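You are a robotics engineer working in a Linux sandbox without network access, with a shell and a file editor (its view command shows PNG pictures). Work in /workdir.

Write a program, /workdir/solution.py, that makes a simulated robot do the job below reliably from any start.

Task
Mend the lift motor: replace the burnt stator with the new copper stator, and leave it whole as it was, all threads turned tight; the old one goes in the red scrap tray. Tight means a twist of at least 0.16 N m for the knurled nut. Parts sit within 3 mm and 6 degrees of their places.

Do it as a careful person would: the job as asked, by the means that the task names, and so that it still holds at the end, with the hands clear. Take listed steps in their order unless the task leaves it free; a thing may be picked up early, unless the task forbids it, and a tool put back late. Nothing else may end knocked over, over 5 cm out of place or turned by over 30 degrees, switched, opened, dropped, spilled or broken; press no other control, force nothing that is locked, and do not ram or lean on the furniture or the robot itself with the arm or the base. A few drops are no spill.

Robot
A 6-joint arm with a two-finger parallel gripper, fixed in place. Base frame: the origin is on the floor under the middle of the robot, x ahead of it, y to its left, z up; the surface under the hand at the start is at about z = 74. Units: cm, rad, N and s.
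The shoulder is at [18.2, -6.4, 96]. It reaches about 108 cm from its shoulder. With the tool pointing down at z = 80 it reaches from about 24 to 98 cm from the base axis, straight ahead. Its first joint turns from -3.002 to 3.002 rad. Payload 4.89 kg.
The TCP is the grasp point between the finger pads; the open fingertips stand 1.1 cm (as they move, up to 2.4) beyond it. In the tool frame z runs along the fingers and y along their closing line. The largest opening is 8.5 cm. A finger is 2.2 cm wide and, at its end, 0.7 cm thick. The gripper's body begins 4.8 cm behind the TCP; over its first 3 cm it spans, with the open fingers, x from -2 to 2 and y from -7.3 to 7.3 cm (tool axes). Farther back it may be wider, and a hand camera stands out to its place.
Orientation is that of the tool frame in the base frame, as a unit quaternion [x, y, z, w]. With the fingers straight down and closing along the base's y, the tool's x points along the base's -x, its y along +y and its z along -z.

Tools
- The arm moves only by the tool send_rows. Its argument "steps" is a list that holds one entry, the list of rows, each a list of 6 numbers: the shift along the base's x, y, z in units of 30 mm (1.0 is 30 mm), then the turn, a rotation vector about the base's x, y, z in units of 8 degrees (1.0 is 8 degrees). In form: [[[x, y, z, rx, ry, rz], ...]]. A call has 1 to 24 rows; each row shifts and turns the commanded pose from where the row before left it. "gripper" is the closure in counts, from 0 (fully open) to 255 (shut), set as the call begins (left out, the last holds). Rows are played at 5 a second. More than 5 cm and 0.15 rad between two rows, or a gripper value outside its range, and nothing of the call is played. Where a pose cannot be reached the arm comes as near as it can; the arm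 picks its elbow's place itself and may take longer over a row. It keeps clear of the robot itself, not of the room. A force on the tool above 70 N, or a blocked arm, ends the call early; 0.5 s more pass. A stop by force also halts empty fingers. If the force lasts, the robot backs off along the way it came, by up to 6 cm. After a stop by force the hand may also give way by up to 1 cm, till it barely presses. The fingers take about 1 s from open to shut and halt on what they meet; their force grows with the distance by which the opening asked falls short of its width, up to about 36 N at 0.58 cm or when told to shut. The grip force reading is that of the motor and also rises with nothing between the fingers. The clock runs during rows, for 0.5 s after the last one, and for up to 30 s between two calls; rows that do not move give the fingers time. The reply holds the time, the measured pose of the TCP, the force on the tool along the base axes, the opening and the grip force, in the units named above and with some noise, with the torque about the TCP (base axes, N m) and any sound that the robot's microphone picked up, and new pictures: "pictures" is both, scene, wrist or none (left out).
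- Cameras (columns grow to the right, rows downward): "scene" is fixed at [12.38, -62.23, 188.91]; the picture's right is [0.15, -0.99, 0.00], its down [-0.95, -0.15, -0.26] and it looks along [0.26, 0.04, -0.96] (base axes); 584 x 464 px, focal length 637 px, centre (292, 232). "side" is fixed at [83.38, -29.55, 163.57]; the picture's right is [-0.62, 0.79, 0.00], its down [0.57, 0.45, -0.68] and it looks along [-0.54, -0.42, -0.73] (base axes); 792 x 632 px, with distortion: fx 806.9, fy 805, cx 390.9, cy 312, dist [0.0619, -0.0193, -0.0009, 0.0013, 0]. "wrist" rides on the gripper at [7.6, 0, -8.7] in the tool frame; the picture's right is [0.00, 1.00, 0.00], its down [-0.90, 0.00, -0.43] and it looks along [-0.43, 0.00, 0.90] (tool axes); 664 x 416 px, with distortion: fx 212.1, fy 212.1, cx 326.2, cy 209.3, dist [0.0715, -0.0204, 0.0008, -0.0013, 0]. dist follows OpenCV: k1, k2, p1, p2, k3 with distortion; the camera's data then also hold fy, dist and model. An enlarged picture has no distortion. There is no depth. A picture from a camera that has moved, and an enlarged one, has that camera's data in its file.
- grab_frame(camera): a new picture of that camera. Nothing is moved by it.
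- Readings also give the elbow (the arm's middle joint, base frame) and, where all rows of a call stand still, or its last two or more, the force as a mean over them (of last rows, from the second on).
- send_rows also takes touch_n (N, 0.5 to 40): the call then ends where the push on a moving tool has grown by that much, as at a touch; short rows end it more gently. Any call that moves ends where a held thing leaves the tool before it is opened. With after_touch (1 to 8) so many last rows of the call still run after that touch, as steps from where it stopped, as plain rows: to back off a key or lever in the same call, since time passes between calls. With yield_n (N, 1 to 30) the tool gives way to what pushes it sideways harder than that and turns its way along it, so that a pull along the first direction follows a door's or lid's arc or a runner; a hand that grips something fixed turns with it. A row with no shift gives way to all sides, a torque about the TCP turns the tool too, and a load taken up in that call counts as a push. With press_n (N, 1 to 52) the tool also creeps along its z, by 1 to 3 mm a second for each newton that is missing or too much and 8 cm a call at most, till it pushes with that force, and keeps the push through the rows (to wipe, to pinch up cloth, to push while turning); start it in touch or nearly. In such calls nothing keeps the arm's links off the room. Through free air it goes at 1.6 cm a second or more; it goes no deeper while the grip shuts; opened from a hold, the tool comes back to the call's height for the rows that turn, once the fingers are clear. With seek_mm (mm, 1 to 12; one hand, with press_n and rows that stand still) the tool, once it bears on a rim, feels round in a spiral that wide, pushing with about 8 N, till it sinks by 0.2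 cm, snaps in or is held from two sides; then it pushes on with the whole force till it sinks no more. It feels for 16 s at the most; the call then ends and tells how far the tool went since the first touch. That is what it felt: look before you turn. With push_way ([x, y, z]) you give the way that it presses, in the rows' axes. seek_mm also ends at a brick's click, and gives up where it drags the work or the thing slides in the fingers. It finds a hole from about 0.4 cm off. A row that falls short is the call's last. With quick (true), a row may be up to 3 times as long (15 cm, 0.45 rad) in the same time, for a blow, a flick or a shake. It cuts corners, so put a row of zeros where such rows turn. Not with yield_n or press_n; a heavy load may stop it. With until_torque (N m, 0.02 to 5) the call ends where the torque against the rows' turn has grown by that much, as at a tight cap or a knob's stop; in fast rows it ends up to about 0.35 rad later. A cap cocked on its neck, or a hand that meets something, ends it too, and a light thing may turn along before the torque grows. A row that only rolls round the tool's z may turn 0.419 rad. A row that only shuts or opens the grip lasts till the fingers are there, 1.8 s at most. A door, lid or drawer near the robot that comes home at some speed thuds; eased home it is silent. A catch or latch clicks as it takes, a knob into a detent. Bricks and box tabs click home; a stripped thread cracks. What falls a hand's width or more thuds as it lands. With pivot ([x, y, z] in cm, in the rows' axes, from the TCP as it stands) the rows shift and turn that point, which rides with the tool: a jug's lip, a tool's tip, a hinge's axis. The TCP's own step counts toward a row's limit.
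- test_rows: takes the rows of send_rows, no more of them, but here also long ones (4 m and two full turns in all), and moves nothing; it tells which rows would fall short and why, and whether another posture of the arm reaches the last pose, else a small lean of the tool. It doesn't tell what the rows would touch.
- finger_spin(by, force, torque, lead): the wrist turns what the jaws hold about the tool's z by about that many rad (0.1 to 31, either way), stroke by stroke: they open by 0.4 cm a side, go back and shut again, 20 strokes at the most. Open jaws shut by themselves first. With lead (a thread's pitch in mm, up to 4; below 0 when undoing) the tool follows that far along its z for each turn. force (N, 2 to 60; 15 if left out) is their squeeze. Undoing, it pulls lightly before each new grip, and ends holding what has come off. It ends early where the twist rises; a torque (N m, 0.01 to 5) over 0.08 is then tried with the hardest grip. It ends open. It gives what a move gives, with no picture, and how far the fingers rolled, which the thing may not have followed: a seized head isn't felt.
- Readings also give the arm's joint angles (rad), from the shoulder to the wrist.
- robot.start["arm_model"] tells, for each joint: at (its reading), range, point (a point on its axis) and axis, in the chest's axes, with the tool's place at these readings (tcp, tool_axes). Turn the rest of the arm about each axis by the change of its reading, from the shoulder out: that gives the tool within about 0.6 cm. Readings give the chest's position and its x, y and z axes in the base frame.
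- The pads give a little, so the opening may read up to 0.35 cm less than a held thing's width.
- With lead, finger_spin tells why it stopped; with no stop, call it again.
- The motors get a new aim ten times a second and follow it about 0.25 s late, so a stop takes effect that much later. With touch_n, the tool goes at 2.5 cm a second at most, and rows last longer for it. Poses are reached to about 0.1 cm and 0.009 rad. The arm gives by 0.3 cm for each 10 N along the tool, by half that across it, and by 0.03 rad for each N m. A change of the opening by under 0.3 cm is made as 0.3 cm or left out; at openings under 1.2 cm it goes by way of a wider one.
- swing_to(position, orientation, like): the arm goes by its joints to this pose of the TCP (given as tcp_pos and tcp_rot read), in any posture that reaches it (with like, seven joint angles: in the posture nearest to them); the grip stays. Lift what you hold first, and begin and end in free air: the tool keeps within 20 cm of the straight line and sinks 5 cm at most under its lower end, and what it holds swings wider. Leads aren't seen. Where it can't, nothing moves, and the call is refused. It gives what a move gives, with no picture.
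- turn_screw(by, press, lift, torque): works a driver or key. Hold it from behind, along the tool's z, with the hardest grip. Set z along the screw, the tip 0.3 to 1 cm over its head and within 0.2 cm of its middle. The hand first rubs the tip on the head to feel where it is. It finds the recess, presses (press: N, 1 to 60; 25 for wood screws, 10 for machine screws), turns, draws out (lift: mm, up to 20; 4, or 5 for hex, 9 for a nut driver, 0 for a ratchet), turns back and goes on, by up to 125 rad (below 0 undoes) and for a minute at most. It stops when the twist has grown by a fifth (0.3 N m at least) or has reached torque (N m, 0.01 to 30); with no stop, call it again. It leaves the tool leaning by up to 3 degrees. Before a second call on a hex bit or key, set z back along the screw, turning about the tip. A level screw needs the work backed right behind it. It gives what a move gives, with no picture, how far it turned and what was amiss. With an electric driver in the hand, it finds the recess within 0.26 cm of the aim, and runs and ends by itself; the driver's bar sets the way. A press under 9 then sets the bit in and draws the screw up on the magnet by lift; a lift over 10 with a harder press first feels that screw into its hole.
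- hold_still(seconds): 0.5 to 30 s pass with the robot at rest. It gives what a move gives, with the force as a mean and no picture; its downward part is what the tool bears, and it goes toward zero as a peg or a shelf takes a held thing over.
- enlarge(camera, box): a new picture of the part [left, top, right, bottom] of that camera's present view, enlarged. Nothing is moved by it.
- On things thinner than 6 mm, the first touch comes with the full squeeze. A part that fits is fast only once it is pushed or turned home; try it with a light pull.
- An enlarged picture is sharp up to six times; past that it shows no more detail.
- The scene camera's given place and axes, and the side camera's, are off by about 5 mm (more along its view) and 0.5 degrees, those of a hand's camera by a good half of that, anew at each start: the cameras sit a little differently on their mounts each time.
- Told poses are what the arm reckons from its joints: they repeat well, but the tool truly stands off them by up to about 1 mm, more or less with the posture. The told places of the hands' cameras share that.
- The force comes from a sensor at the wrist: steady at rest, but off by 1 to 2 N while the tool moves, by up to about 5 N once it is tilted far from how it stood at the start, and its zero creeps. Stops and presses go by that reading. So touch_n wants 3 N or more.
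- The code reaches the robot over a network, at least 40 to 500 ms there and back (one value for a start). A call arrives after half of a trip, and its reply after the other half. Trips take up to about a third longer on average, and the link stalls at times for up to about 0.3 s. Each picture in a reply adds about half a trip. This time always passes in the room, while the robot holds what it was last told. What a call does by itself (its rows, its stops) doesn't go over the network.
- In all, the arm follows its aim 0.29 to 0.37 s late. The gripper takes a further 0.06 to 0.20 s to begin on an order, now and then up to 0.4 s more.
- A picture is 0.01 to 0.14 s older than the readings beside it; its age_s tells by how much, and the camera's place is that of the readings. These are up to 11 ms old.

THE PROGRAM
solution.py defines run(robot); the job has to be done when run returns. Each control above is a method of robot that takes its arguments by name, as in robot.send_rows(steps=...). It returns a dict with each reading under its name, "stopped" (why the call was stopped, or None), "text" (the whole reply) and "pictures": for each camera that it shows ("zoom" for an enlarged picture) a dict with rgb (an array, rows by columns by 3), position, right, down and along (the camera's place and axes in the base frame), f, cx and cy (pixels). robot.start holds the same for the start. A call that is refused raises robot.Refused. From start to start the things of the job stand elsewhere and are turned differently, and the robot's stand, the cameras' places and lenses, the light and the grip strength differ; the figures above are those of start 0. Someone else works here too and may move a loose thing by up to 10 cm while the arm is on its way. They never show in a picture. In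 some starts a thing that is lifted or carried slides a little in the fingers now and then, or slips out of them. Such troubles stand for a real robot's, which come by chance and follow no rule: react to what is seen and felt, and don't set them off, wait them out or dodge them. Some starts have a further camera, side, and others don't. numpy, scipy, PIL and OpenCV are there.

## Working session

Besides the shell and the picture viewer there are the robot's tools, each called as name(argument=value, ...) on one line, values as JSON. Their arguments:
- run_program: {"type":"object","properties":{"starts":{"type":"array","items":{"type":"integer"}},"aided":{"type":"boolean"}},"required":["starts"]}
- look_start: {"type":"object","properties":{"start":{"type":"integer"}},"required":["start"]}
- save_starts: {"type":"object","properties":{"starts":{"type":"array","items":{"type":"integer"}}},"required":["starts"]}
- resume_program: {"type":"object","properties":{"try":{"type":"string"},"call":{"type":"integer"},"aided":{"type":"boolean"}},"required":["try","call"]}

Start 0 reads:
time_s: 0.0
tcp_pos: [-18.3, -75.4, 101.35]
tcp_rot: [0.0, 1.0, -0.001, 0.0]
contact_force: [0.2, -0.1, 0.0]
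ft_torque: [0.01, 0.03, 0.0]
width: 8.52
gripper_force: 0.0
joint angles: [-2.053, 0.747, 0.0, 0.864, 1.613, 1.571, -2.053]
elbow: [-6.8, -25.92, 127.2]
chest position: [-0.02, 0.0, 96.0]
chest axes: [[1.0, -0.0002, 0.0], [0.0002, 1.0, 0.0], [0.0, 0.0, 1.0]]
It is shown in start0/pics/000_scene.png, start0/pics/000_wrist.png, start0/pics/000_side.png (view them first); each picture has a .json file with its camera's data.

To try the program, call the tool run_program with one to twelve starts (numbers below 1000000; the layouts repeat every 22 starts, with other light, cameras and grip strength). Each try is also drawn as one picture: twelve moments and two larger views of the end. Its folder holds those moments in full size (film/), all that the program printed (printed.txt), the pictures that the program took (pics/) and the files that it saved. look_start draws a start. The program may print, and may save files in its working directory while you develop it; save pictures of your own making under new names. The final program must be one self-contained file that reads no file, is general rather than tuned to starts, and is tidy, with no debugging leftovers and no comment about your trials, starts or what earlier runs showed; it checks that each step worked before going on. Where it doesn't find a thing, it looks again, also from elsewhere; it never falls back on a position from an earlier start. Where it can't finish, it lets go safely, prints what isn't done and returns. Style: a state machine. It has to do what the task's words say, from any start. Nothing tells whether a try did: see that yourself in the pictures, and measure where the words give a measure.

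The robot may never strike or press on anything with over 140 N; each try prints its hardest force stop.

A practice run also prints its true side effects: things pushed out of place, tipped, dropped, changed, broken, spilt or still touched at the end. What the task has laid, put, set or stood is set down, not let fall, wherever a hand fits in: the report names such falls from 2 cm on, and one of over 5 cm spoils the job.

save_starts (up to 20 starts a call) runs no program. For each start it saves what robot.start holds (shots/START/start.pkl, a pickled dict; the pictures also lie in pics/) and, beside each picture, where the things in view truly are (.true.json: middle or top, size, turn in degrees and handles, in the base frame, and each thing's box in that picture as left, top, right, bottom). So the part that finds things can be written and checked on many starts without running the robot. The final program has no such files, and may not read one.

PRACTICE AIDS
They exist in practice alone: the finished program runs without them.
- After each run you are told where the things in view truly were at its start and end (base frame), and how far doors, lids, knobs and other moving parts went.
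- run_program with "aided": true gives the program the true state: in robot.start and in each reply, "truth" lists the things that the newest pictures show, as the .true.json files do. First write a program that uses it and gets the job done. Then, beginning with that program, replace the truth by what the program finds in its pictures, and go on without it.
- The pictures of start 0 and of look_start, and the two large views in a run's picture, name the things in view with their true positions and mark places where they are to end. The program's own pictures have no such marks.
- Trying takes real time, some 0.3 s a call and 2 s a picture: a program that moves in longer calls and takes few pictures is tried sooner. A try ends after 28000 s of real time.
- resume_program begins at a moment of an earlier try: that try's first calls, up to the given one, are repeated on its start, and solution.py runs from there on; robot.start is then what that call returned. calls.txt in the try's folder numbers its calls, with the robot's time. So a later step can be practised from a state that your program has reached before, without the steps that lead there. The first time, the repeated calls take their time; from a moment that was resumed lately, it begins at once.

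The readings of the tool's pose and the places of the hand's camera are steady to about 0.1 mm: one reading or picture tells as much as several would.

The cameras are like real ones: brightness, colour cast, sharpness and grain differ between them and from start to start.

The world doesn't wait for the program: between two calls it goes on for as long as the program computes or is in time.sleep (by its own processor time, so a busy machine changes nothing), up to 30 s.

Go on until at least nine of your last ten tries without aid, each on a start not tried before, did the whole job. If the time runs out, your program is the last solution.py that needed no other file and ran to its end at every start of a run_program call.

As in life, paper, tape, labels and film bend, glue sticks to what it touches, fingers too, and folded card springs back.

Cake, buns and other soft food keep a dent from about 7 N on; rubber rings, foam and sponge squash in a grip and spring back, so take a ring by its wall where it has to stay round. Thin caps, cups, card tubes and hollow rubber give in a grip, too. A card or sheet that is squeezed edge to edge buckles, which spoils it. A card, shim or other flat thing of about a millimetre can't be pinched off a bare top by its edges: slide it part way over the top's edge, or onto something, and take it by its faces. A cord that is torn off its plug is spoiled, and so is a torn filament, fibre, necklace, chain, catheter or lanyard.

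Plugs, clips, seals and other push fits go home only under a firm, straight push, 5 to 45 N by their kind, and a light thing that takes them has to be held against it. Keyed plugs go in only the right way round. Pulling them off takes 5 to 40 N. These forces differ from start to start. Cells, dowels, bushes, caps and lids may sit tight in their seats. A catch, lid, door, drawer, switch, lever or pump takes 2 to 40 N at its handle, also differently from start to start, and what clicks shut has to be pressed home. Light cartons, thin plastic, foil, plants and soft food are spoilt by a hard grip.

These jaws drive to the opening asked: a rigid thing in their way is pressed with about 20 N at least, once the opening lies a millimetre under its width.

```bash
cd /workdir; ls -laR . | head -50; cat start0/pics/*.json; nproc; free -g; python3 -V
```

```text
.:
total 16
drwxr-xr-x  4 agent agent 4096 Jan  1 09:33 .
drwxr-xr-x 22 root  root  4096 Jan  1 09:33 ..
drwxr-xr-x  2 agent agent 4096 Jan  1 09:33 pics
drwxr-xr-x  3 agent agent 4096 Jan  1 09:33 start0

./pics:
total 8
drwxr-xr-x 2 agent agent 4096 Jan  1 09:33 .
drwxr-xr-x 4 agent agent 4096 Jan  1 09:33 ..

./start0:
total 12
drwxr-xr-x 3 agent agent 4096 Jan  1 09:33 .
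drwxr-xr-x 4 agent agent 4096 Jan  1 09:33 ..
drwxr-xr-x 2 agent agent 4096 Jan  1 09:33 pics

./start0/pics:
total 1308
drwxr-xr-x 2 agent agent   4096 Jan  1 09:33 .
drwxr-xr-x 3 agent agent   4096 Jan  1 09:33 ..
-rw-r--r-- 1 agent agent    194 Jan  1  1970 000_scene.json
-rw-r--r-- 1 agent agent 327994 Jan  1  1970 000_scene.png
-rw-r--r-- 1 agent agent    276 Jan  1  1970 000_side.json
-rw-r--r-- 1 agent agent 667507 Jan  1  1970 000_side.png
-rw-r--r-- 1 agent agent    274 Jan  1  1970 000_wrist.json
-rw-r--r-- 1 agent agent 316433 Jan  1  1970 000_wrist.png
{"position": [12.38, -62.23, 188.91], "right": [0.1526, -0.9883, 0.0], "down": [-0.9537, -0.1472, -0.2624], "along": [0.2593, 0.04, -0.965], "f": 637.4, "cx": 292.0, "cy": 232.0, "age_s": 0.066}{"position": [83.38, -29.55, 163.57], "right": [-0.6189, 0.7855, 0.0], "down": [0.5735, 0.4518, -0.6834], "along": [-0.5368, -0.4229, -0.7301], "f": 806.9, "cx": 390.9, "cy": 312.0, "fy": 805.0, "dist": [0.0619, -0.0193, -0.0009, 0.0013, 0], "model": "radial", "age_s": 0.082}{"position": [-25.97, -75.3, 109.93], "right": [0.002, 1.0, -0.0022], "down": [0.9035, -0.0008, 0.4285], "along": [0.4285, -0.0028, -0.9035], "f": 212.1, "cx": 326.2, "cy": 209.3, "fy": 212.1, "dist": [0.0715, -0.0204, 0.0008, -0.0013, 0], "model": "radial", "age_s": 0.055}2
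               total        used        free      shared  buff/cache   available
Mem:               3           0           3           0           0           3
Swap:              0           0           0
Python 3.13.15
```

View /workdir/start0/pics/000_scene.png

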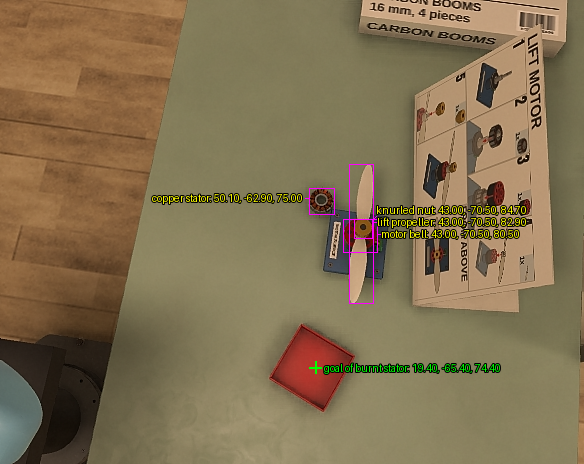

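View /workdir/start0/pics/000_wrist.png

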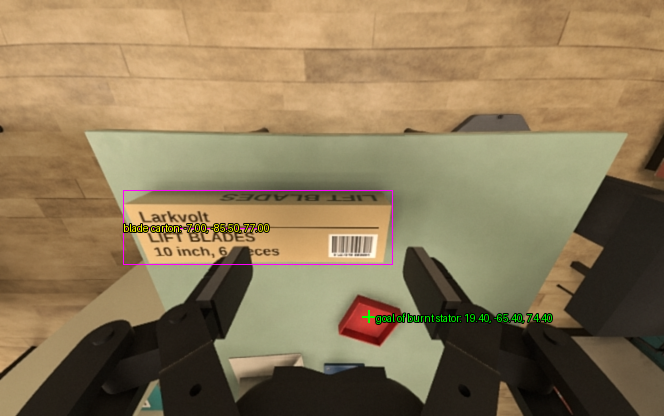

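View /workdir/start0/pics/000_side.png

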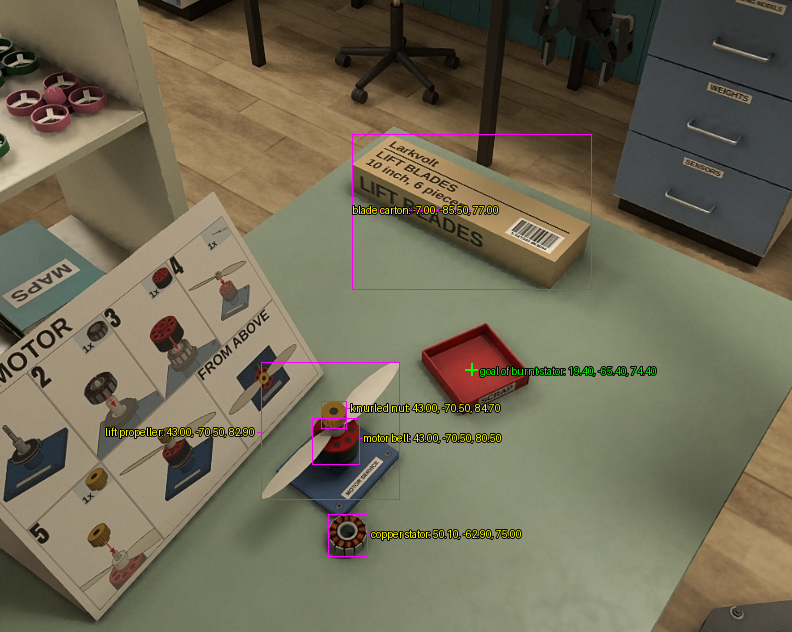

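save_starts(starts=[0,1,2,3,4,5,6,7,8,9,10,11])

```text
shots/0: start.pkl, pics/000_scene.true.json, pics/000_wrist.true.json, pics/000_side.true.json
shots/1: start.pkl, pics/000_scene.true.json, pics/000_wrist.true.json, pics/000_side.true.json
shots/2: start.pkl, pics/000_scene.true.json, pics/000_wrist.true.json, pics/000_side.true.json
shots/3: start.pkl, pics/000_scene.true.json, pics/000_wrist.true.json, pics/000_side.true.json
shots/4: start.pkl, pics/000_scene.true.json, pics/000_wrist.true.json, pics/000_side.true.json
shots/5: start.pkl, pics/000_scene.true.json, pics/000_wrist.true.json, pics/000_side.true.json
shots/6: start.pkl, pics/000_scene.true.json, pics/000_wrist.true.json, pics/000_side.true.json
shots/7: start.pkl, pics/000_scene.true.json, pics/000_wrist.true.json, pics/000_side.true.json
shots/8: start.pkl, pics/000_scene.true.json, pics/000_wrist.true.json, pics/000_side.true.json
shots/9: start.pkl, pics/000_scene.true.json, pics/000_wrist.true.json, pics/000_side.true.json
shots/10: start.pkl, pics/000_scene.true.json, pics/000_wrist.true.json, pics/000_side.true.json
shots/11: start.pkl, pics/000_scene.true.json, pics/000_wrist.true.json, pics/000_side.true.json
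```

save_starts(starts=[12,13,14,15,16,17,18,19,20,21])

```text
shots/12: start.pkl, pics/000_scene.true.json, pics/000_wrist.true.json, pics/000_side.true.json
shots/13: start.pkl, pics/000_scene.true.json, pics/000_wrist.true.json, pics/000_side.true.json
shots/14: start.pkl, pics/000_scene.true.json, pics/000_wrist.true.json, pics/000_side.true.json
shots/15: start.pkl, pics/000_scene.true.json, pics/000_wrist.true.json, pics/000_side.true.json
shots/16: start.pkl, pics/000_scene.true.json, pics/000_wrist.true.json, pics/000_side.true.json
shots/17: start.pkl, pics/000_scene.true.json, pics/000_wrist.true.json, pics/000_side.true.json
shots/18: start.pkl, pics/000_scene.true.json, pics/000_wrist.true.json, pics/000_side.true.json
shots/19: start.pkl, pics/000_scene.true.json, pics/000_wrist.true.json, pics/000_side.true.json
shots/20: start.pkl, pics/000_scene.true.json, pics/000_wrist.true.json, pics/000_side.true.json
shots/21: start.pkl, pics/000_scene.true.json, pics/000_wrist.true.json, pics/000_side.true.json
```

```bash
cd /workdir; ls -R shots/0; cat shots/0/pics/*.true.json; python3 -c "
import pickle
s=pickle.load(open('shots/0/start.pkl','rb'))
for k,v in s.items():
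    if k!='pictures': print(k,':',v)
for k,v in s['pictures'].items(): print(k,{a:(b if a!='rgb' else b.shape) for a,b in v.items()})
"; pip list 2>/dev/null
```

```text
shots/0:
pics
start.pkl

shots/0/pics:
000_scene.json
000_scene.png
000_scene.true.json
000_side.json
000_side.png
000_side.true.json
000_wrist.json
000_wrist.png
000_wrist.true.json
{"time_s": 0.0, "things": [{"name": "copper stator", "centre": [50.1, -62.9, 75.0], "size": [4.6, 4.6, 2.0], "yaw": -164.0, "tilt": 0, "foot_top_z": [74.0, 76.0], "box": [309, 188, 334, 214]}, {"name": "motor bell", "centre": [43.0, -70.5, 80.5], "size": [5.7, 5.7, 3.4], "yaw": 180.0, "tilt": 0, "foot_top_z": [78.8, 82.2], "box": [343, 219, 377, 252]}, {"name": "lift propeller", "centre": [43.0, -70.5, 82.9], "size": [25.2, 2.9, 1.4], "yaw": 180.0, "tilt": 0, "foot_top_z": [82.2, 83.6], "box": [349, 164, 373, 303]}, {"name": "knurled nut", "centre": [43.0, -70.5, 84.7], "size": [3.0, 3.0, 2.2], "yaw": 180.0, "tilt": 0, "foot_top_z": [83.6, 85.8], "box": [354, 219, 372, 238]}, {"name": "red scrap tray", "top": [19.4, -65.4, 74.4], "size": [10.0, 10.0], "yaw": 157.0}, {"name": "blade carton", "centre": [-7.0, -85.5, 77.0], "size": [40.0, 11.0, 6.0], "yaw": 90.0, "tilt": 0, "foot_top_z": [74.0, 80.0]}]}{"time_s": 0.0, "things": [{"name": "copper stator", "centre": [50.1, -62.9, 75.0], "size": [4.6, 4.6, 2.0], "yaw": -164.0, "tilt": 0, "foot_top_z": [74.0, 76.0], "box": [328, 514, 367, 556]}, {"name": "motor bell", "centre": [43.0, -70.5, 80.5], "size": [5.7, 5.7, 3.4], "yaw": 180.0, "tilt": 0, "foot_top_z": [78.8, 82.2], "box": [312, 418, 359, 464]}, {"name": "lift propeller", "centre": [43.0, -70.5, 82.9], "size": [25.2, 2.9, 1.4], "yaw": 180.0, "tilt": 0, "foot_top_z": [82.2, 83.6], "box": [261, 362, 399, 499]}, {"name": "knurled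 nut", "centre": [43.0, -70.5, 84.7], "size": [3.0, 3.0, 2.2], "yaw": 180.0, "tilt": 0, "foot_top_z": [83.6, 85.8], "box": [321, 401, 346, 428]}, {"name": "red scrap tray", "top": [19.4, -65.4, 74.4], "size": [10.0, 10.0], "yaw": 157.0}, {"name": "blade carton", "centre": [-7.0, -85.5, 77.0], "size": [40.0, 11.0, 6.0], "yaw": 90.0, "tilt": 0, "foot_top_z": [74.0, 80.0], "box": [352, 134, 591, 289]}]}{"time_s": 0.0, "things": [{"name": "copper stator", "centre": [50.1, -62.9, 75.0], "size": [4.6, 4.6, 2.0], "yaw": -164.0, "tilt": 0, "foot_top_z": [74.0, 76.0]}, {"name": "motor bell", "centre": [43.0, -70.5, 80.5], "size": [5.7, 5.7, 3.4], "yaw": 180.0, "tilt": 0, "foot_top_z": [78.8, 82.2]}, {"name": "lift propeller", "centre": [43.0, -70.5, 82.9], "size": [25.2, 2.9, 1.4], "yaw": 180.0, "tilt": 0, "foot_top_z": [82.2, 83.6]}, {"name": "knurled nut", "centre": [43.0, -70.5, 84.7], "size": [3.0, 3.0, 2.2], "yaw": 180.0, "tilt": 0, "foot_top_z": [83.6, 85.8]}, {"name": "red scrap tray", "top": [19.4, -65.4, 74.4], "size": [10.0, 10.0], "yaw": 157.0}, {"name": "blade carton", "centre": [-7.0, -85.5, 77.0], "size": [40.0, 11.0, 6.0], "yaw": 90.0, "tilt": 0, "foot_top_z": [74.0, 80.0], "box": [123, 190, 392, 264]}]}stopped : None
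text : time_s: 0.0
tcp_pos: [-18.3, -75.4, 101.35]
tcp_rot: [0.0, 1.0, -0.001, 0.0]
contact_force: [0.2, -0.1, 0.0]
ft_torque: [0.01, 0.03, 0.0]
width: 8.52
gripper_force: 0.0
joint angles: [-2.053, 0.747, 0.0, 0.864, 1.613, 1.571, -2.053]
elbow: [-6.8, -25.92, 127.2]
chest position: [-0.02, 0.0, 96.0]
chest axes: [[1.0, -0.0002, 0.0], [0.0002, 1.0, 0.0], [0.0, 0.0, 1.0]]
time_s : 0.0
tcp_pos : [-18.3, -75.4, 101.35]
tcp_rot : [0.0, 1.0, -0.001, 0.0]
contact_force : [0.2, -0.1, 0.0]
ft_torque : [0.01, 0.03, 0.0]
width : 8.52
gripper_force : 0.0
joint angles : [-2.053, 0.747, 0.0, 0.864, 1.613, 1.571, -2.053]
elbow : [-6.8, -25.92, 127.2]
chest position : [-0.02, 0.0, 96.0]
chest axes : [[1.0, -0.0002, 0.0], [0.0002, 1.0, 0.0], [0.0, 0.0, 1.0]]
arm_model : {'at': [-2.05251, 0.7477, 0.0, 0.86446, 1.61338, 1.57045, -2.05233], 'range': [[-2.96706, 2.96706], [-1.65806, 1.95477], [0.0, 0.0], [0.03491, 2.86234], [-1.15192, 4.76475], [-2.96706, 2.96706], [-3.05433, 3.05433]], 'point': [[6.0, 0.0, 0.0], [18.23, -6.39, 0.0], [18.23, -6.39, 0.0], [-6.77, -25.93, 31.16], [-24.91, -60.64, 29.54], [-13.66, -66.53, 29.54], [-18.29, -75.4, 19.55]], 'axis': [[0.0, 0.0, 1.0], [0.8862, -0.4633, 0.0], [0.0, 0.0, 0.0], [0.8862, -0.4633, 0.0], [-0.8862, 0.4633, 0.0], [0.4633, 0.8862, -0.0013], [-0.0003, -0.0013, -1.0]], 'slides': [False, False, False, False, False, False, False], 'tcp': [-18.29, -75.42, 5.35], 'tool_axes': [[-1.0, 0.0001, 0.0003], [0.0001, 1.0, -0.0013], [-0.0003, -0.0013, -1.0]]}
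scene {'position': array([ 12.38, -62.23, 188.91]), 'right': array([ 0.1526, -0.9883,  0.    ]), 'down': array([-0.9537, -0.1472, -0.2624]), 'along': array([ 0.2593,  0.04  , -0.965 ]), 'f': 637.4, 'cx': 292.0, 'cy': 232.0, 'age_s': 0.066, 'rgb': (464, 584, 3)}
wrist {'position': array([-25.97, -75.3 , 109.93]), 'right': array([ 0.002 ,  1.    , -0.0022]), 'down': array([ 9.035e-01, -8.000e-04,  4.285e-01]), 'along': array([ 0.4285, -0.0028, -0.9035]), 'f': 212.1, 'cx': 326.2, 'cy': 209.3, 'fy': 212.1, 'dist': array([ 0.0715, -0.0204,  0.0008, -0.0013,  0.    ]), 'model': 'radial', 'age_s': 0.055, 'rgb': (416, 664, 3)}
side {'position': array([ 83.38, -29.55, 163.57]), 'right': array([-0.6189,  0.7855,  0.    ]), 'down': array([ 0.5735,  0.4518, -0.6834]), 'along': array([-0.5368, -0.4229, -0.7301]), 'f': 806.9, 'cx': 390.9, 'cy': 312.0, 'fy': 805.0, 'dist': array([ 0.0619, -0.0193, -0.0009,  0.0013,  0.    ]), 'model': 'radial', 'age_s': 0.082, 'rgb': (632, 792, 3)}
```

```bash
cd /workdir; cat > ov.py <<'E'
import pickle,json,numpy as np,cv2
ims=[]
for i in range(22):
    s=pickle.load(open(f'shots/{i}/start.pkl','rb'))
    T={}
    for c in s['pictures']:
        for t in json.load(open(f'shots/{i}/pics/000_{c}.true.json'))['things']: T[t['name']]=t
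    print(i,list(s['pictures']),s['tcp_pos'],s['tcp_rot'],s['joint angles'],s['chest position'], s['arm_model']['point'][1])
    print('   cam',s['pictures']['scene']['position'],s['pictures']['scene']['along'],s['pictures']['scene']['f'],s['pictures']['scene']['rgb'].shape, s['pictures']['wrist']['f'],s['pictures']['wrist']['rgb'].shape, s['pictures']['scene'].get('dist'))
    for n,t in T.items(): print('    ',n,t.get('centre',t.get('top')),t['size'],t['yaw'])
    im=cv2.resize(s['pictures']['scene']['rgb'],(584,464)).copy()
    cv2.putText(im,str(i),(5,25),0,1,(255,255,0),2)
    ims.append(im)
ims+= [ims[0]*0]*2
for k in range(2):
    g=np.vstack([np.hstack(ims[k*12+r*3:k*12+r*3+3]) for r in range(4)])
    cv2.imwrite(f'ov{k}.png',g[...,::-1])
E
python3 ov.py; python3 -c "import cv2,scipy,numpy;print(cv2.__version__,scipy.__version__,numpy.__version__)"
```

```text
0 ['scene', 'wrist', 'side'] [-18.3, -75.4, 101.35] [0.0, 1.0, -0.001, 0.0] [-2.053, 0.747, 0.0, 0.864, 1.613, 1.571, -2.053] [-0.02, 0.0, 96.0] [18.23, -6.39, 0.0]
   cam [ 12.38 -62.23 188.91] [ 0.2593  0.04   -0.965 ] 637.4 (464, 584, 3) 212.1 (416, 664, 3) None
     copper stator [50.1, -62.9, 75.0] [4.6, 4.6, 2.0] -164.0
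     motor bell [43.0, -70.5, 80.5] [5.7, 5.7, 3.4] 180.0
     lift propeller [43.0, -70.5, 82.9] [25.2, 2.9, 1.4] 180.0
     knurled nut [43.0, -70.5, 84.7] [3.0, 3.0, 2.2] 180.0
     red scrap tray [19.4, -65.4, 74.4] [10.0, 10.0] 157.0
     blade carton [-7.0, -85.5, 77.0] [40.0, 11.0, 6.0] 90.0
1 ['scene', 'wrist', 'side'] [0.45, -52.73, 114.36] [0.0, 1.0, 0.0, 0.0] [-1.93, 0.049, 0.0, 1.518, 1.569, 1.571, -1.93] [-0.0, -0.0, 96.01] [18.92, -4.86, 0.0]
   cam [ 23.41 -49.71 181.88] [ 0.2517 -0.0617 -0.9658] 637.4 (464, 584, 3) 212.1 (416, 664, 3) None
     copper stator [60.9, -58.9, 75.0] [4.6, 4.6, 2.0] -165.0
     motor bell [48.0, -65.5, 80.5] [5.7, 5.7, 3.4] 180.0
     lift propeller [48.0, -65.5, 82.9] [25.2, 2.9, 1.4] 180.0
     knurled nut [48.0, -65.5, 84.7] [3.0, 3.0, 2.2] 180.0
     red scrap tray [27.9, -59.7, 74.4] [10.0, 10.0] -164.0
2 ['scene', 'wrist', 'side'] [-26.66, -72.85, 114.28] [0.0, 1.0, 0.0, 0.0] [-2.161, 0.874, 0.0, 0.298, 1.171, 1.571, -2.161] [0.01, 0.01, 96.0] [17.47, -7.68, 0.0]
   cam [ 20.5  -48.57 179.68] [-0.0976 -0.2188 -0.9709] 497.1 (464, 584, 3) 212.1 (416, 664, 3) None
     copper stator [44.9, -83.1, 75.0] [4.6, 4.6, 2.0] 153.0
     motor bell [38.0, -75.5, 80.5] [5.7, 5.7, 3.4] 180.0
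     lift propeller [38.0, -75.5, 82.9] [25.2, 2.9, 1.4] 180.0
     knurled nut [38.0, -75.5, 84.7] [3.0, 3.0, 2.2] 180.0
     red scrap tray [19.9, -71.4, 74.4] [10.0, 10.0] 146.0
     blade carton [-12.0, -90.5, 77.0] [40.0, 11.0, 6.0] 90.0
3 ['scene', 'wrist', 'side'] [31.16, -48.02, 104.17] [0.0, 1.0, 0.0, 0.0] [-1.337, 0.108, 0.0, 1.717, 1.826, 1.571, -1.337] [0.02, -0.0, 95.98] [19.43, 3.19, 0.0]
   cam [ 11.83 -46.7  168.4 ] [ 0.262  -0.2295 -0.9374] 608.1 (464, 584, 3) 212.1 (416, 664, 3) None
     copper stator [51.9, -63.6, 75.0] [4.6, 4.6, 2.0] -51.0
     motor bell [38.0, -65.5, 80.5] [5.7, 5.7, 3.4] 180.0
     lift propeller [38.0, -65.5, 82.9] [25.2, 2.9, 1.4] 180.0
     knurled nut [38.0, -65.5, 84.7] [3.0, 3.0, 2.2] 180.0
     red scrap tray [20.0, -58.8, 74.4] [10.0, 10.0] -165.0
     scrap tray [20.0, -58.8, 75.2] [11.0, 11.0, 2.5] -165.0
4 ['scene', 'wrist', 'side'] [29.69, -31.51, 107.8] [0.0, 1.0, 0.0, 0.0] [-1.274, -0.283, 0.0, 1.977, 1.695, 1.571, -1.274] [-0.0, 0.01, 96.0] [19.19, 4.04, 0.0]
   cam [ 36.9  -61.39 175.71] [ 0.1119 -0.0222 -0.9935] 521.3 (464, 584, 3) 212.1 (416, 664, 3) None
     copper stator [61.0, -56.2, 75.0] [4.6, 4.6, 2.0] 172.0
     motor bell [43.0, -65.5, 80.5] [5.7, 5.7, 3.4] 180.0
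     lift propeller [43.0, -65.5, 82.9] [25.2, 2.9, 1.4] 180.0
     knurled nut [43.0, -65.5, 84.7] [3.0, 3.0, 2.2] 180.0
     red scrap tray [26.6, -59.0, 74.4] [10.0, 10.0] -175.0
     scrap tray [26.6, -59.0, 75.2] [11.0, 11.0, 2.5] -175.0
5 ['scene', 'wrist', 'side'] [40.33, -42.56, 109.04] [0.0, 1.0, 0.0, 0.0] [-1.14, 0.098, 0.0, 1.602, 1.7, 1.571, -1.14] [0.02, -0.0, 96.01] [18.54, 5.77, 0.0]
   cam [ 54.83 -36.08 168.1 ] [-0.0403 -0.3923 -0.9189] 637.4 (464, 584, 3) 212.1 (416, 664, 3) None
     copper stator [73.0, -76.3, 75.0] [4.6, 4.6, 2.0] 168.0
     motor bell [53.0, -70.5, 80.5] [5.7, 5.7, 3.4] 180.0
     lift propeller [53.0, -70.5, 82.9] [25.2, 2.9, 1.4] 180.0
     knurled nut [53.0, -70.5, 84.7] [3.0, 3.0, 2.2] 180.0
     red scrap tray [29.3, -69.7, 74.4] [10.0, 10.0] 144.0
6 ['scene', 'wrist', 'side'] [40.72, -40.29, 110.87] [0.0, 1.0, 0.0, 0.0] [-1.114, 0.058, 0.0, 1.599, 1.656, 1.571, -1.114] [-0.01, -0.0, 95.99] [18.38, 6.09, 0.0]
   cam [ 43.72 -67.76 178.77] [ 0.148   0.1344 -0.9798] 557.4 (464, 584, 3) 212.1 (416, 664, 3) None
     copper stator [69.8, -60.6, 75.0] [4.6, 4.6, 2.0] -93.0
     motor bell [48.0, -65.5, 80.5] [5.7, 5.7, 3.4] 180.0
     lift propeller [48.0, -65.5, 82.9] [25.2, 2.9, 1.4] 180.0
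     knurled nut [48.0, -65.5, 84.7] [3.0, 3.0, 2.2] 180.0
     red scrap tray [25.3, -60.7, 74.4] [10.0, 10.0] -179.0
     scrap tray [25.3, -60.7, 75.2] [11.0, 11.0, 2.5] -179.0
7 ['scene', 'wrist', 'side'] [-1.99, -55.99, 106.74] [0.001, 1.0, 0.0, 0.0] [-1.951, 0.15, 0.0, 1.6, 1.752, 1.571, -1.951] [0.01, -0.03, 95.99] [18.81, -5.13, 0.0]
   cam [ 46.5  -26.86 177.32] [-0.1114 -0.3565 -0.9276] 506.0 (464, 584, 3) 212.1 (416, 664, 3) None
     copper stator [57.7, -69.3, 75.0] [4.6, 4.6, 2.0] -81.0
     motor bell [48.0, -65.5, 80.5] [5.7, 5.7, 3.4] 180.0
     lift propeller [48.0, -65.5, 82.9] [25.2, 2.9, 1.4] 180.0
     knurled nut [48.0, -65.5, 84.7] [3.0, 3.0, 2.2] 180.0
     red scrap tray [35.4, -69.6, 74.4] [10.0, 10.0] 177.0
     blade carton [-2.0, -80.5, 77.0] [40.0, 11.0, 6.0] 90.0
8 ['scene', 'wrist', 'side'] [19.95, -40.01, 110.9] [0.001, 1.0, 0.0, 0.0] [-1.557, -0.211, 0.0, 1.845, 1.634, 1.571, -1.557] [-0.01, -0.0, 96.0] [19.8, 0.19, 0.0]
   cam [ 52.46 -34.73 173.03] [-0.0348 -0.219  -0.9751] 565.6 (464, 584, 3) 212.1 (416, 664, 3) None
     copper stator [60.9, -54.4, 75.0] [4.6, 4.6, 2.0] 121.0
     motor bell [48.0, -65.5, 80.5] [5.7, 5.7, 3.4] 180.0
     lift propeller [48.0, -65.5, 82.9] [25.2, 2.9, 1.4] 180.0
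     knurled nut [48.0, -65.5, 84.7] [3.0, 3.0, 2.2] 180.0
     red scrap tray [36.2, -57.4, 74.4] [10.0, 10.0] -143.0
     scrap tray [36.2, -57.4, 75.2] [11.0, 11.0, 2.5] -143.0
9 ['scene', 'wrist', 'side'] [38.97, -42.21, 103.45] [0.0, 1.0, 0.0, 0.0] [-1.161, 0.098, 0.0, 1.749, 1.845, 1.571, -1.161] [-0.0, -0.0, 95.99] [18.65, 5.5, 0.0]
   cam [ 42.15 -51.61 170.3 ] [-0.1514 -0.2109 -0.9657] 611.3 (464, 584, 3) 212.1 (416, 664, 3) None
     copper stator [47.9, -80.7, 75.0] [4.6, 4.6, 2.0] 7.0
     motor bell [38.0, -70.5, 80.5] [5.7, 5.7, 3.4] 180.0
     lift propeller [38.0, -70.5, 82.9] [25.2, 2.9, 1.4] 180.0
     knurled nut [38.0, -70.5, 84.7] [3.0, 3.0, 2.2] 180.0
     red scrap tray [18.6, -72.4, 74.4] [10.0, 10.0] -155.0
10 ['scene', 'wrist', 'side'] [-1.92, -49.92, 106.7] [0.0, 1.0, 0.0, -0.001] [-1.997, 0.005, 0.0, 1.759, 1.766, 1.571, -1.997] [-0.02, 0.0, 96.0] [18.57, -5.7, 0.0]
   cam [ 61.92 -39.55 174.57] [-0.2626 -0.2243 -0.9385] 529.2 (464, 584, 3) 212.1 (416, 664, 3) None
     copper stator [67.2, -70.5, 75.0] [4.6, 4.6, 2.0] -148.0
     motor bell [48.0, -65.5, 80.5] [5.7, 5.7, 3.4] 180.0
     lift propeller [48.0, -65.5, 82.9] [25.2, 2.9, 1.4] 180.0
     knurled nut [48.0, -65.5, 84.7] [3.0, 3.0, 2.2] 180.0
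     red scrap tray [27.4, -62.4, 74.4] [10.0, 10.0] -146.0
     blade carton [-2.0, -80.5, 77.0] [40.0, 11.0, 6.0] 90.0
11 ['scene', 'wrist', 'side'] [19.9, -43.7, 111.78] [0.0, 1.0, 0.0, 0.0] [-1.56, -0.124, 0.0, 1.751, 1.627, 1.571, -1.56] [0.01, -0.01, 96.01] [19.8, 0.16, 0.0]
   cam [ 58.57 -41.03 169.85] [-0.2808 -0.331  -0.9009] 541.6 (464, 584, 3) 212.1 (416, 664, 3) None
     copper stator [34.2, -70.4, 75.0] [4.6, 4.6, 2.0] -35.0
     motor bell [43.0, -70.5, 80.5] [5.7, 5.7, 3.4] 180.0
     lift propeller [43.0, -70.5, 82.9] [25.2, 2.9, 1.4] 180.0
     knurled nut [43.0, -70.5, 84.7] [3.0, 3.0, 2.2] 180.0
     red scrap tray [21.0, -76.7, 74.4] [10.0, 10.0] 157.0
12 ['scene', 'wrist', 'side'] [36.57, -27.62, 113.68] [0.0, 1.0, 0.0, 0.0] [-1.066, -0.243, 0.0, 1.798, 1.555, 1.571, -1.065] [0.02, -0.0, 96.01] [18.08, 6.68, 0.0]
   cam [ 52.89 -34.27 173.55] [-0.1821 -0.4138 -0.892 ] 637.4 (464, 584, 3) 212.1 (416, 664, 3) None
     copper stator [52.0, -78.8, 75.0] [4.6, 4.6, 2.0] 82.0
     motor bell [43.0, -75.5, 80.5] [5.7, 5.7, 3.4] 180.0
     lift propeller [43.0, -75.5, 82.9] [25.2, 2.9, 1.4] 180.0
     knurled nut [43.0, -75.5, 84.7] [3.0, 3.0, 2.2] 180.0
     red scrap tray [24.7, -69.5, 74.4] [10.0, 10.0] -180.0
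13 ['scene', 'wrist', 'side'] [-1.42, -56.09, 106.01] [-0.001, 1.0, 0.0, -0.001] [-1.941, 0.154, 0.0, 1.616, 1.772, 1.571, -1.943] [0.01, -0.0, 96.0] [18.87, -4.99, 0.0]
   cam [ 12.79 -51.43 172.7 ] [ 0.2513 -0.215  -0.9437] 561.9 (464, 584, 3) 212.1 (416, 664, 3) None
     copper stator [58.4, -77.8, 75.0] [4.6, 4.6, 2.0] 116.0
     motor bell [38.0, -80.5, 80.5] [5.7, 5.7, 3.4] 180.0
     lift propeller [38.0, -80.5, 82.9] [25.2, 2.9, 1.4] 180.0
     knurled nut [38.0, -80.5, 84.7] [3.0, 3.0, 2.2] 180.0
     red scrap tray [16.9, -72.9, 74.4] [10.0, 10.0] -144.0
     scrap tray [16.9, -72.9, 75.2] [11.0, 11.0, 2.5] -144.0
14 ['scene', 'wrist', 'side'] [26.9, -37.69, 110.4] [0.0, 1.0, 0.0, 0.0] [-1.381, -0.192, 0.0, 1.843, 1.651, 1.571, -1.381] [0.0, 0.02, 95.97] [19.55, 2.61, 0.0]
   cam [ 53.41 -29.06 172.18] [ 0.0367 -0.3239 -0.9454] 637.4 (464, 584, 3) 212.1 (416, 664, 3) None
     copper stator [70.5, -62.8, 75.0] [4.6, 4.6, 2.0] -104.0
     motor bell [58.0, -65.5, 80.5] [5.7, 5.7, 3.4] 180.0
     lift propeller [58.0, -65.5, 82.9] [25.2, 2.9, 1.4] 180.0
     knurled nut [58.0, -65.5, 84.7] [3.0, 3.0, 2.2] 180.0
     red scrap tray [36.8, -61.8, 74.4] [10.0, 10.0] -144.0
     scrap tray [36.8, -61.8, 75.2] [11.0, 11.0, 2.5] -144.0
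15 ['scene', 'wrist', 'side'] [24.23, -36.41, 106.23] [0.0, 1.0, 0.0, 0.0] [-1.442, -0.241, 0.0, 1.988, 1.747, 1.571, -1.442] [0.01, -0.01, 96.01] [19.69, 1.78, 0.0]
   cam [ 53.41 -44.26 179.29] [ 0.0275 -0.2537 -0.9669] 637.4 (464, 584, 3) 212.1 (416, 664, 3) None
     copper stator [68.7, -70.6, 75.0] [4.6, 4.6, 2.0] -34.0
     motor bell [53.0, -70.5, 80.5] [5.7, 5.7, 3.4] 180.0
     lift propeller [53.0, -70.5, 82.9] [25.2, 2.9, 1.4] 180.0
     knurled nut [53.0, -70.5, 84.7] [3.0, 3.0, 2.2] 180.0
     red scrap tray [35.8, -75.6, 74.4] [10.0, 10.0] -177.0
16 ['scene', 'wrist', 'side'] [35.87, -26.76, 112.37] [0.0, 1.0, 0.0, 0.001] [-1.072, -0.272, 0.0, 1.854, 1.581, 1.571, -1.073] [-0.01, 0.01, 96.01] [18.12, 6.61, 0.0]
   cam [ 31.36 -18.82 205.03] [ 0.1295 -0.3272 -0.936 ] 637.4 (464, 584, 3) 212.1 (416, 664, 3) None
     copper stator [66.1, -60.7, 75.0] [4.6, 4.6, 2.0] -40.0
     motor bell [53.0, -65.5, 80.5] [5.7, 5.7, 3.4] 180.0
     lift propeller [53.0, -65.5, 82.9] [25.2, 2.9, 1.4] 180.0
     knurled nut [53.0, -65.5, 84.7] [3.0, 3.0, 2.2] 180.0
     red scrap tray [27.9, -65.9, 74.4] [10.0, 10.0] 159.0
17 ['scene', 'wrist', 'side'] [3.29, -45.01, 107.54] [0.0, 1.0, 0.0, 0.0] [-1.932, -0.133, 0.0, 1.868, 1.735, 1.571, -1.932] [-0.01, -0.0, 95.99] [18.91, -4.88, 0.0]
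   cam [  7.37 -34.08 211.03] [ 0.2549 -0.2551 -0.9327] 637.4 (464, 584, 3) 212.1 (416, 664, 3) None
     copper stator [41.2, -58.5, 75.0] [4.6, 4.6, 2.0] 160.0
     motor bell [38.0, -70.5, 80.5] [5.7, 5.7, 3.4] 180.0
     lift propeller [38.0, -70.5, 82.9] [25.2, 2.9, 1.4] 180.0
     knurled nut [38.0, -70.5, 84.7] [3.0, 3.0, 2.2] 180.0
     red scrap tray [16.3, -76.4, 74.4] [10.0, 10.0] 177.0
18 ['scene', 'wrist', 'side'] [-0.68, -62.0, 107.19] [0.0, 1.0, 0.0, 0.0] [-1.894, 0.288, 0.0, 1.419, 1.709, 1.571, -1.894] [-0.01, 0.01, 96.0] [19.08, -4.39, 0.0]
   cam [ 49.42 -32.2  171.57] [-0.1693 -0.2995 -0.939 ] 558.5 (464, 584, 3) 212.1 (416, 664, 3) None
     copper stator [58.9, -65.1, 75.0] [4.6, 4.6, 2.0] -159.0
     motor bell [48.0, -65.5, 80.5] [5.7, 5.7, 3.4] 180.0
     lift propeller [48.0, -65.5, 82.9] [25.2, 2.9, 1.4] 180.0
     knurled nut [48.0, -65.5, 84.7] [3.0, 3.0, 2.2] 180.0
     red scrap tray [28.6, -59.0, 74.4] [10.0, 10.0] 170.0
     blade carton [-2.0, -80.5, 77.0] [40.0, 11.0, 6.0] 90.0
     scrap tray [28.6, -59.0, 75.2] [11.0, 11.0, 2.5] 170.0
19 ['scene', 'wrist', 'side'] [56.2, -2.42, 104.82] [0.0, 1.0, 0.001, -0.001] [-0.319, 0.01, 0.0, 1.805, 1.813, 1.569, -0.319] [-0.0, -0.02, 96.0] [10.32, 13.11, 0.0]
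   cam [ 70.27  24.75 176.38] [-0.0958  0.1909 -0.9769] 631.4 (464, 584, 3) 212.1 (416, 664, 3) None
     copper stator [68.8, 54.6, 75.0] [4.6, 4.6, 2.0] 60.0
     motor bell [65.5, 43.0, 80.5] [5.7, 5.7, 3.4] -90.0
     lift propeller [65.5, 43.0, 82.9] [25.2, 2.9, 1.4] -90.0
     knurled nut [65.5, 43.0, 84.7] [3.0, 3.0, 2.2] -90.0
     red scrap tray [64.6, 28.6, 74.4] [10.0, 10.0] -58.0
     blade carton [80.5, -7.0, 77.0] [40.0, 11.0, 6.0] -180.0
     scrap tray [64.6, 28.6, 75.2] [11.0, 11.0, 2.5] -58.0
20 ['scene', 'wrist', 'side'] [40.1, -17.75, 111.98] [0.0, 1.0, 0.0, -0.001] [-0.834, -0.314, 0.0, 1.89, 1.576, 1.573, -0.834] [-0.02, 0.01, 96.01] [16.23, 9.27, 0.0]
   cam [ 63.06 -39.94 178.44] [-0.1704 -0.1055 -0.9797] 505.2 (464, 584, 3) 212.1 (416, 664, 3) None
     copper stator [62.9, -46.2, 75.0] [4.6, 4.6, 2.0] -128.0
     motor bell [53.0, -65.5, 80.5] [5.7, 5.7, 3.4] 180.0
     lift propeller [53.0, -65.5, 82.9] [25.2, 2.9, 1.4] 180.0
     knurled nut [53.0, -65.5, 84.7] [3.0, 3.0, 2.2] 180.0
     red scrap tray [37.2, -71.3, 74.4] [10.0, 10.0] -165.0
21 ['scene', 'wrist', 'side'] [58.39, -4.7, 106.18] [0.0, 1.0, 0.0, 0.0] [-0.347, 0.059, 0.0, 1.719, 1.777, 1.571, -0.347] [-0.01, -0.01, 95.99] [10.69, 12.98, 0.0]
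   cam [ 58.93 -33.26 185.61] [-0.0752 -0.1981 -0.9773] 470.2 (464, 584, 3) 212.1 (416, 664, 3) None
     copper stator [65.5, -44.5, 75.0] [4.6, 4.6, 2.0] -161.0
     motor bell [53.0, -65.5, 80.5] [5.7, 5.7, 3.4] 180.0
     lift propeller [53.0, -65.5, 82.9] [25.2, 2.9, 1.4] 180.0
     knurled nut [53.0, -65.5, 84.7] [3.0, 3.0, 2.2] 180.0
     red scrap tray [39.0, -66.1, 74.4] [10.0, 10.0] 172.0
4.12.0 1.16.1 2.3.5
```

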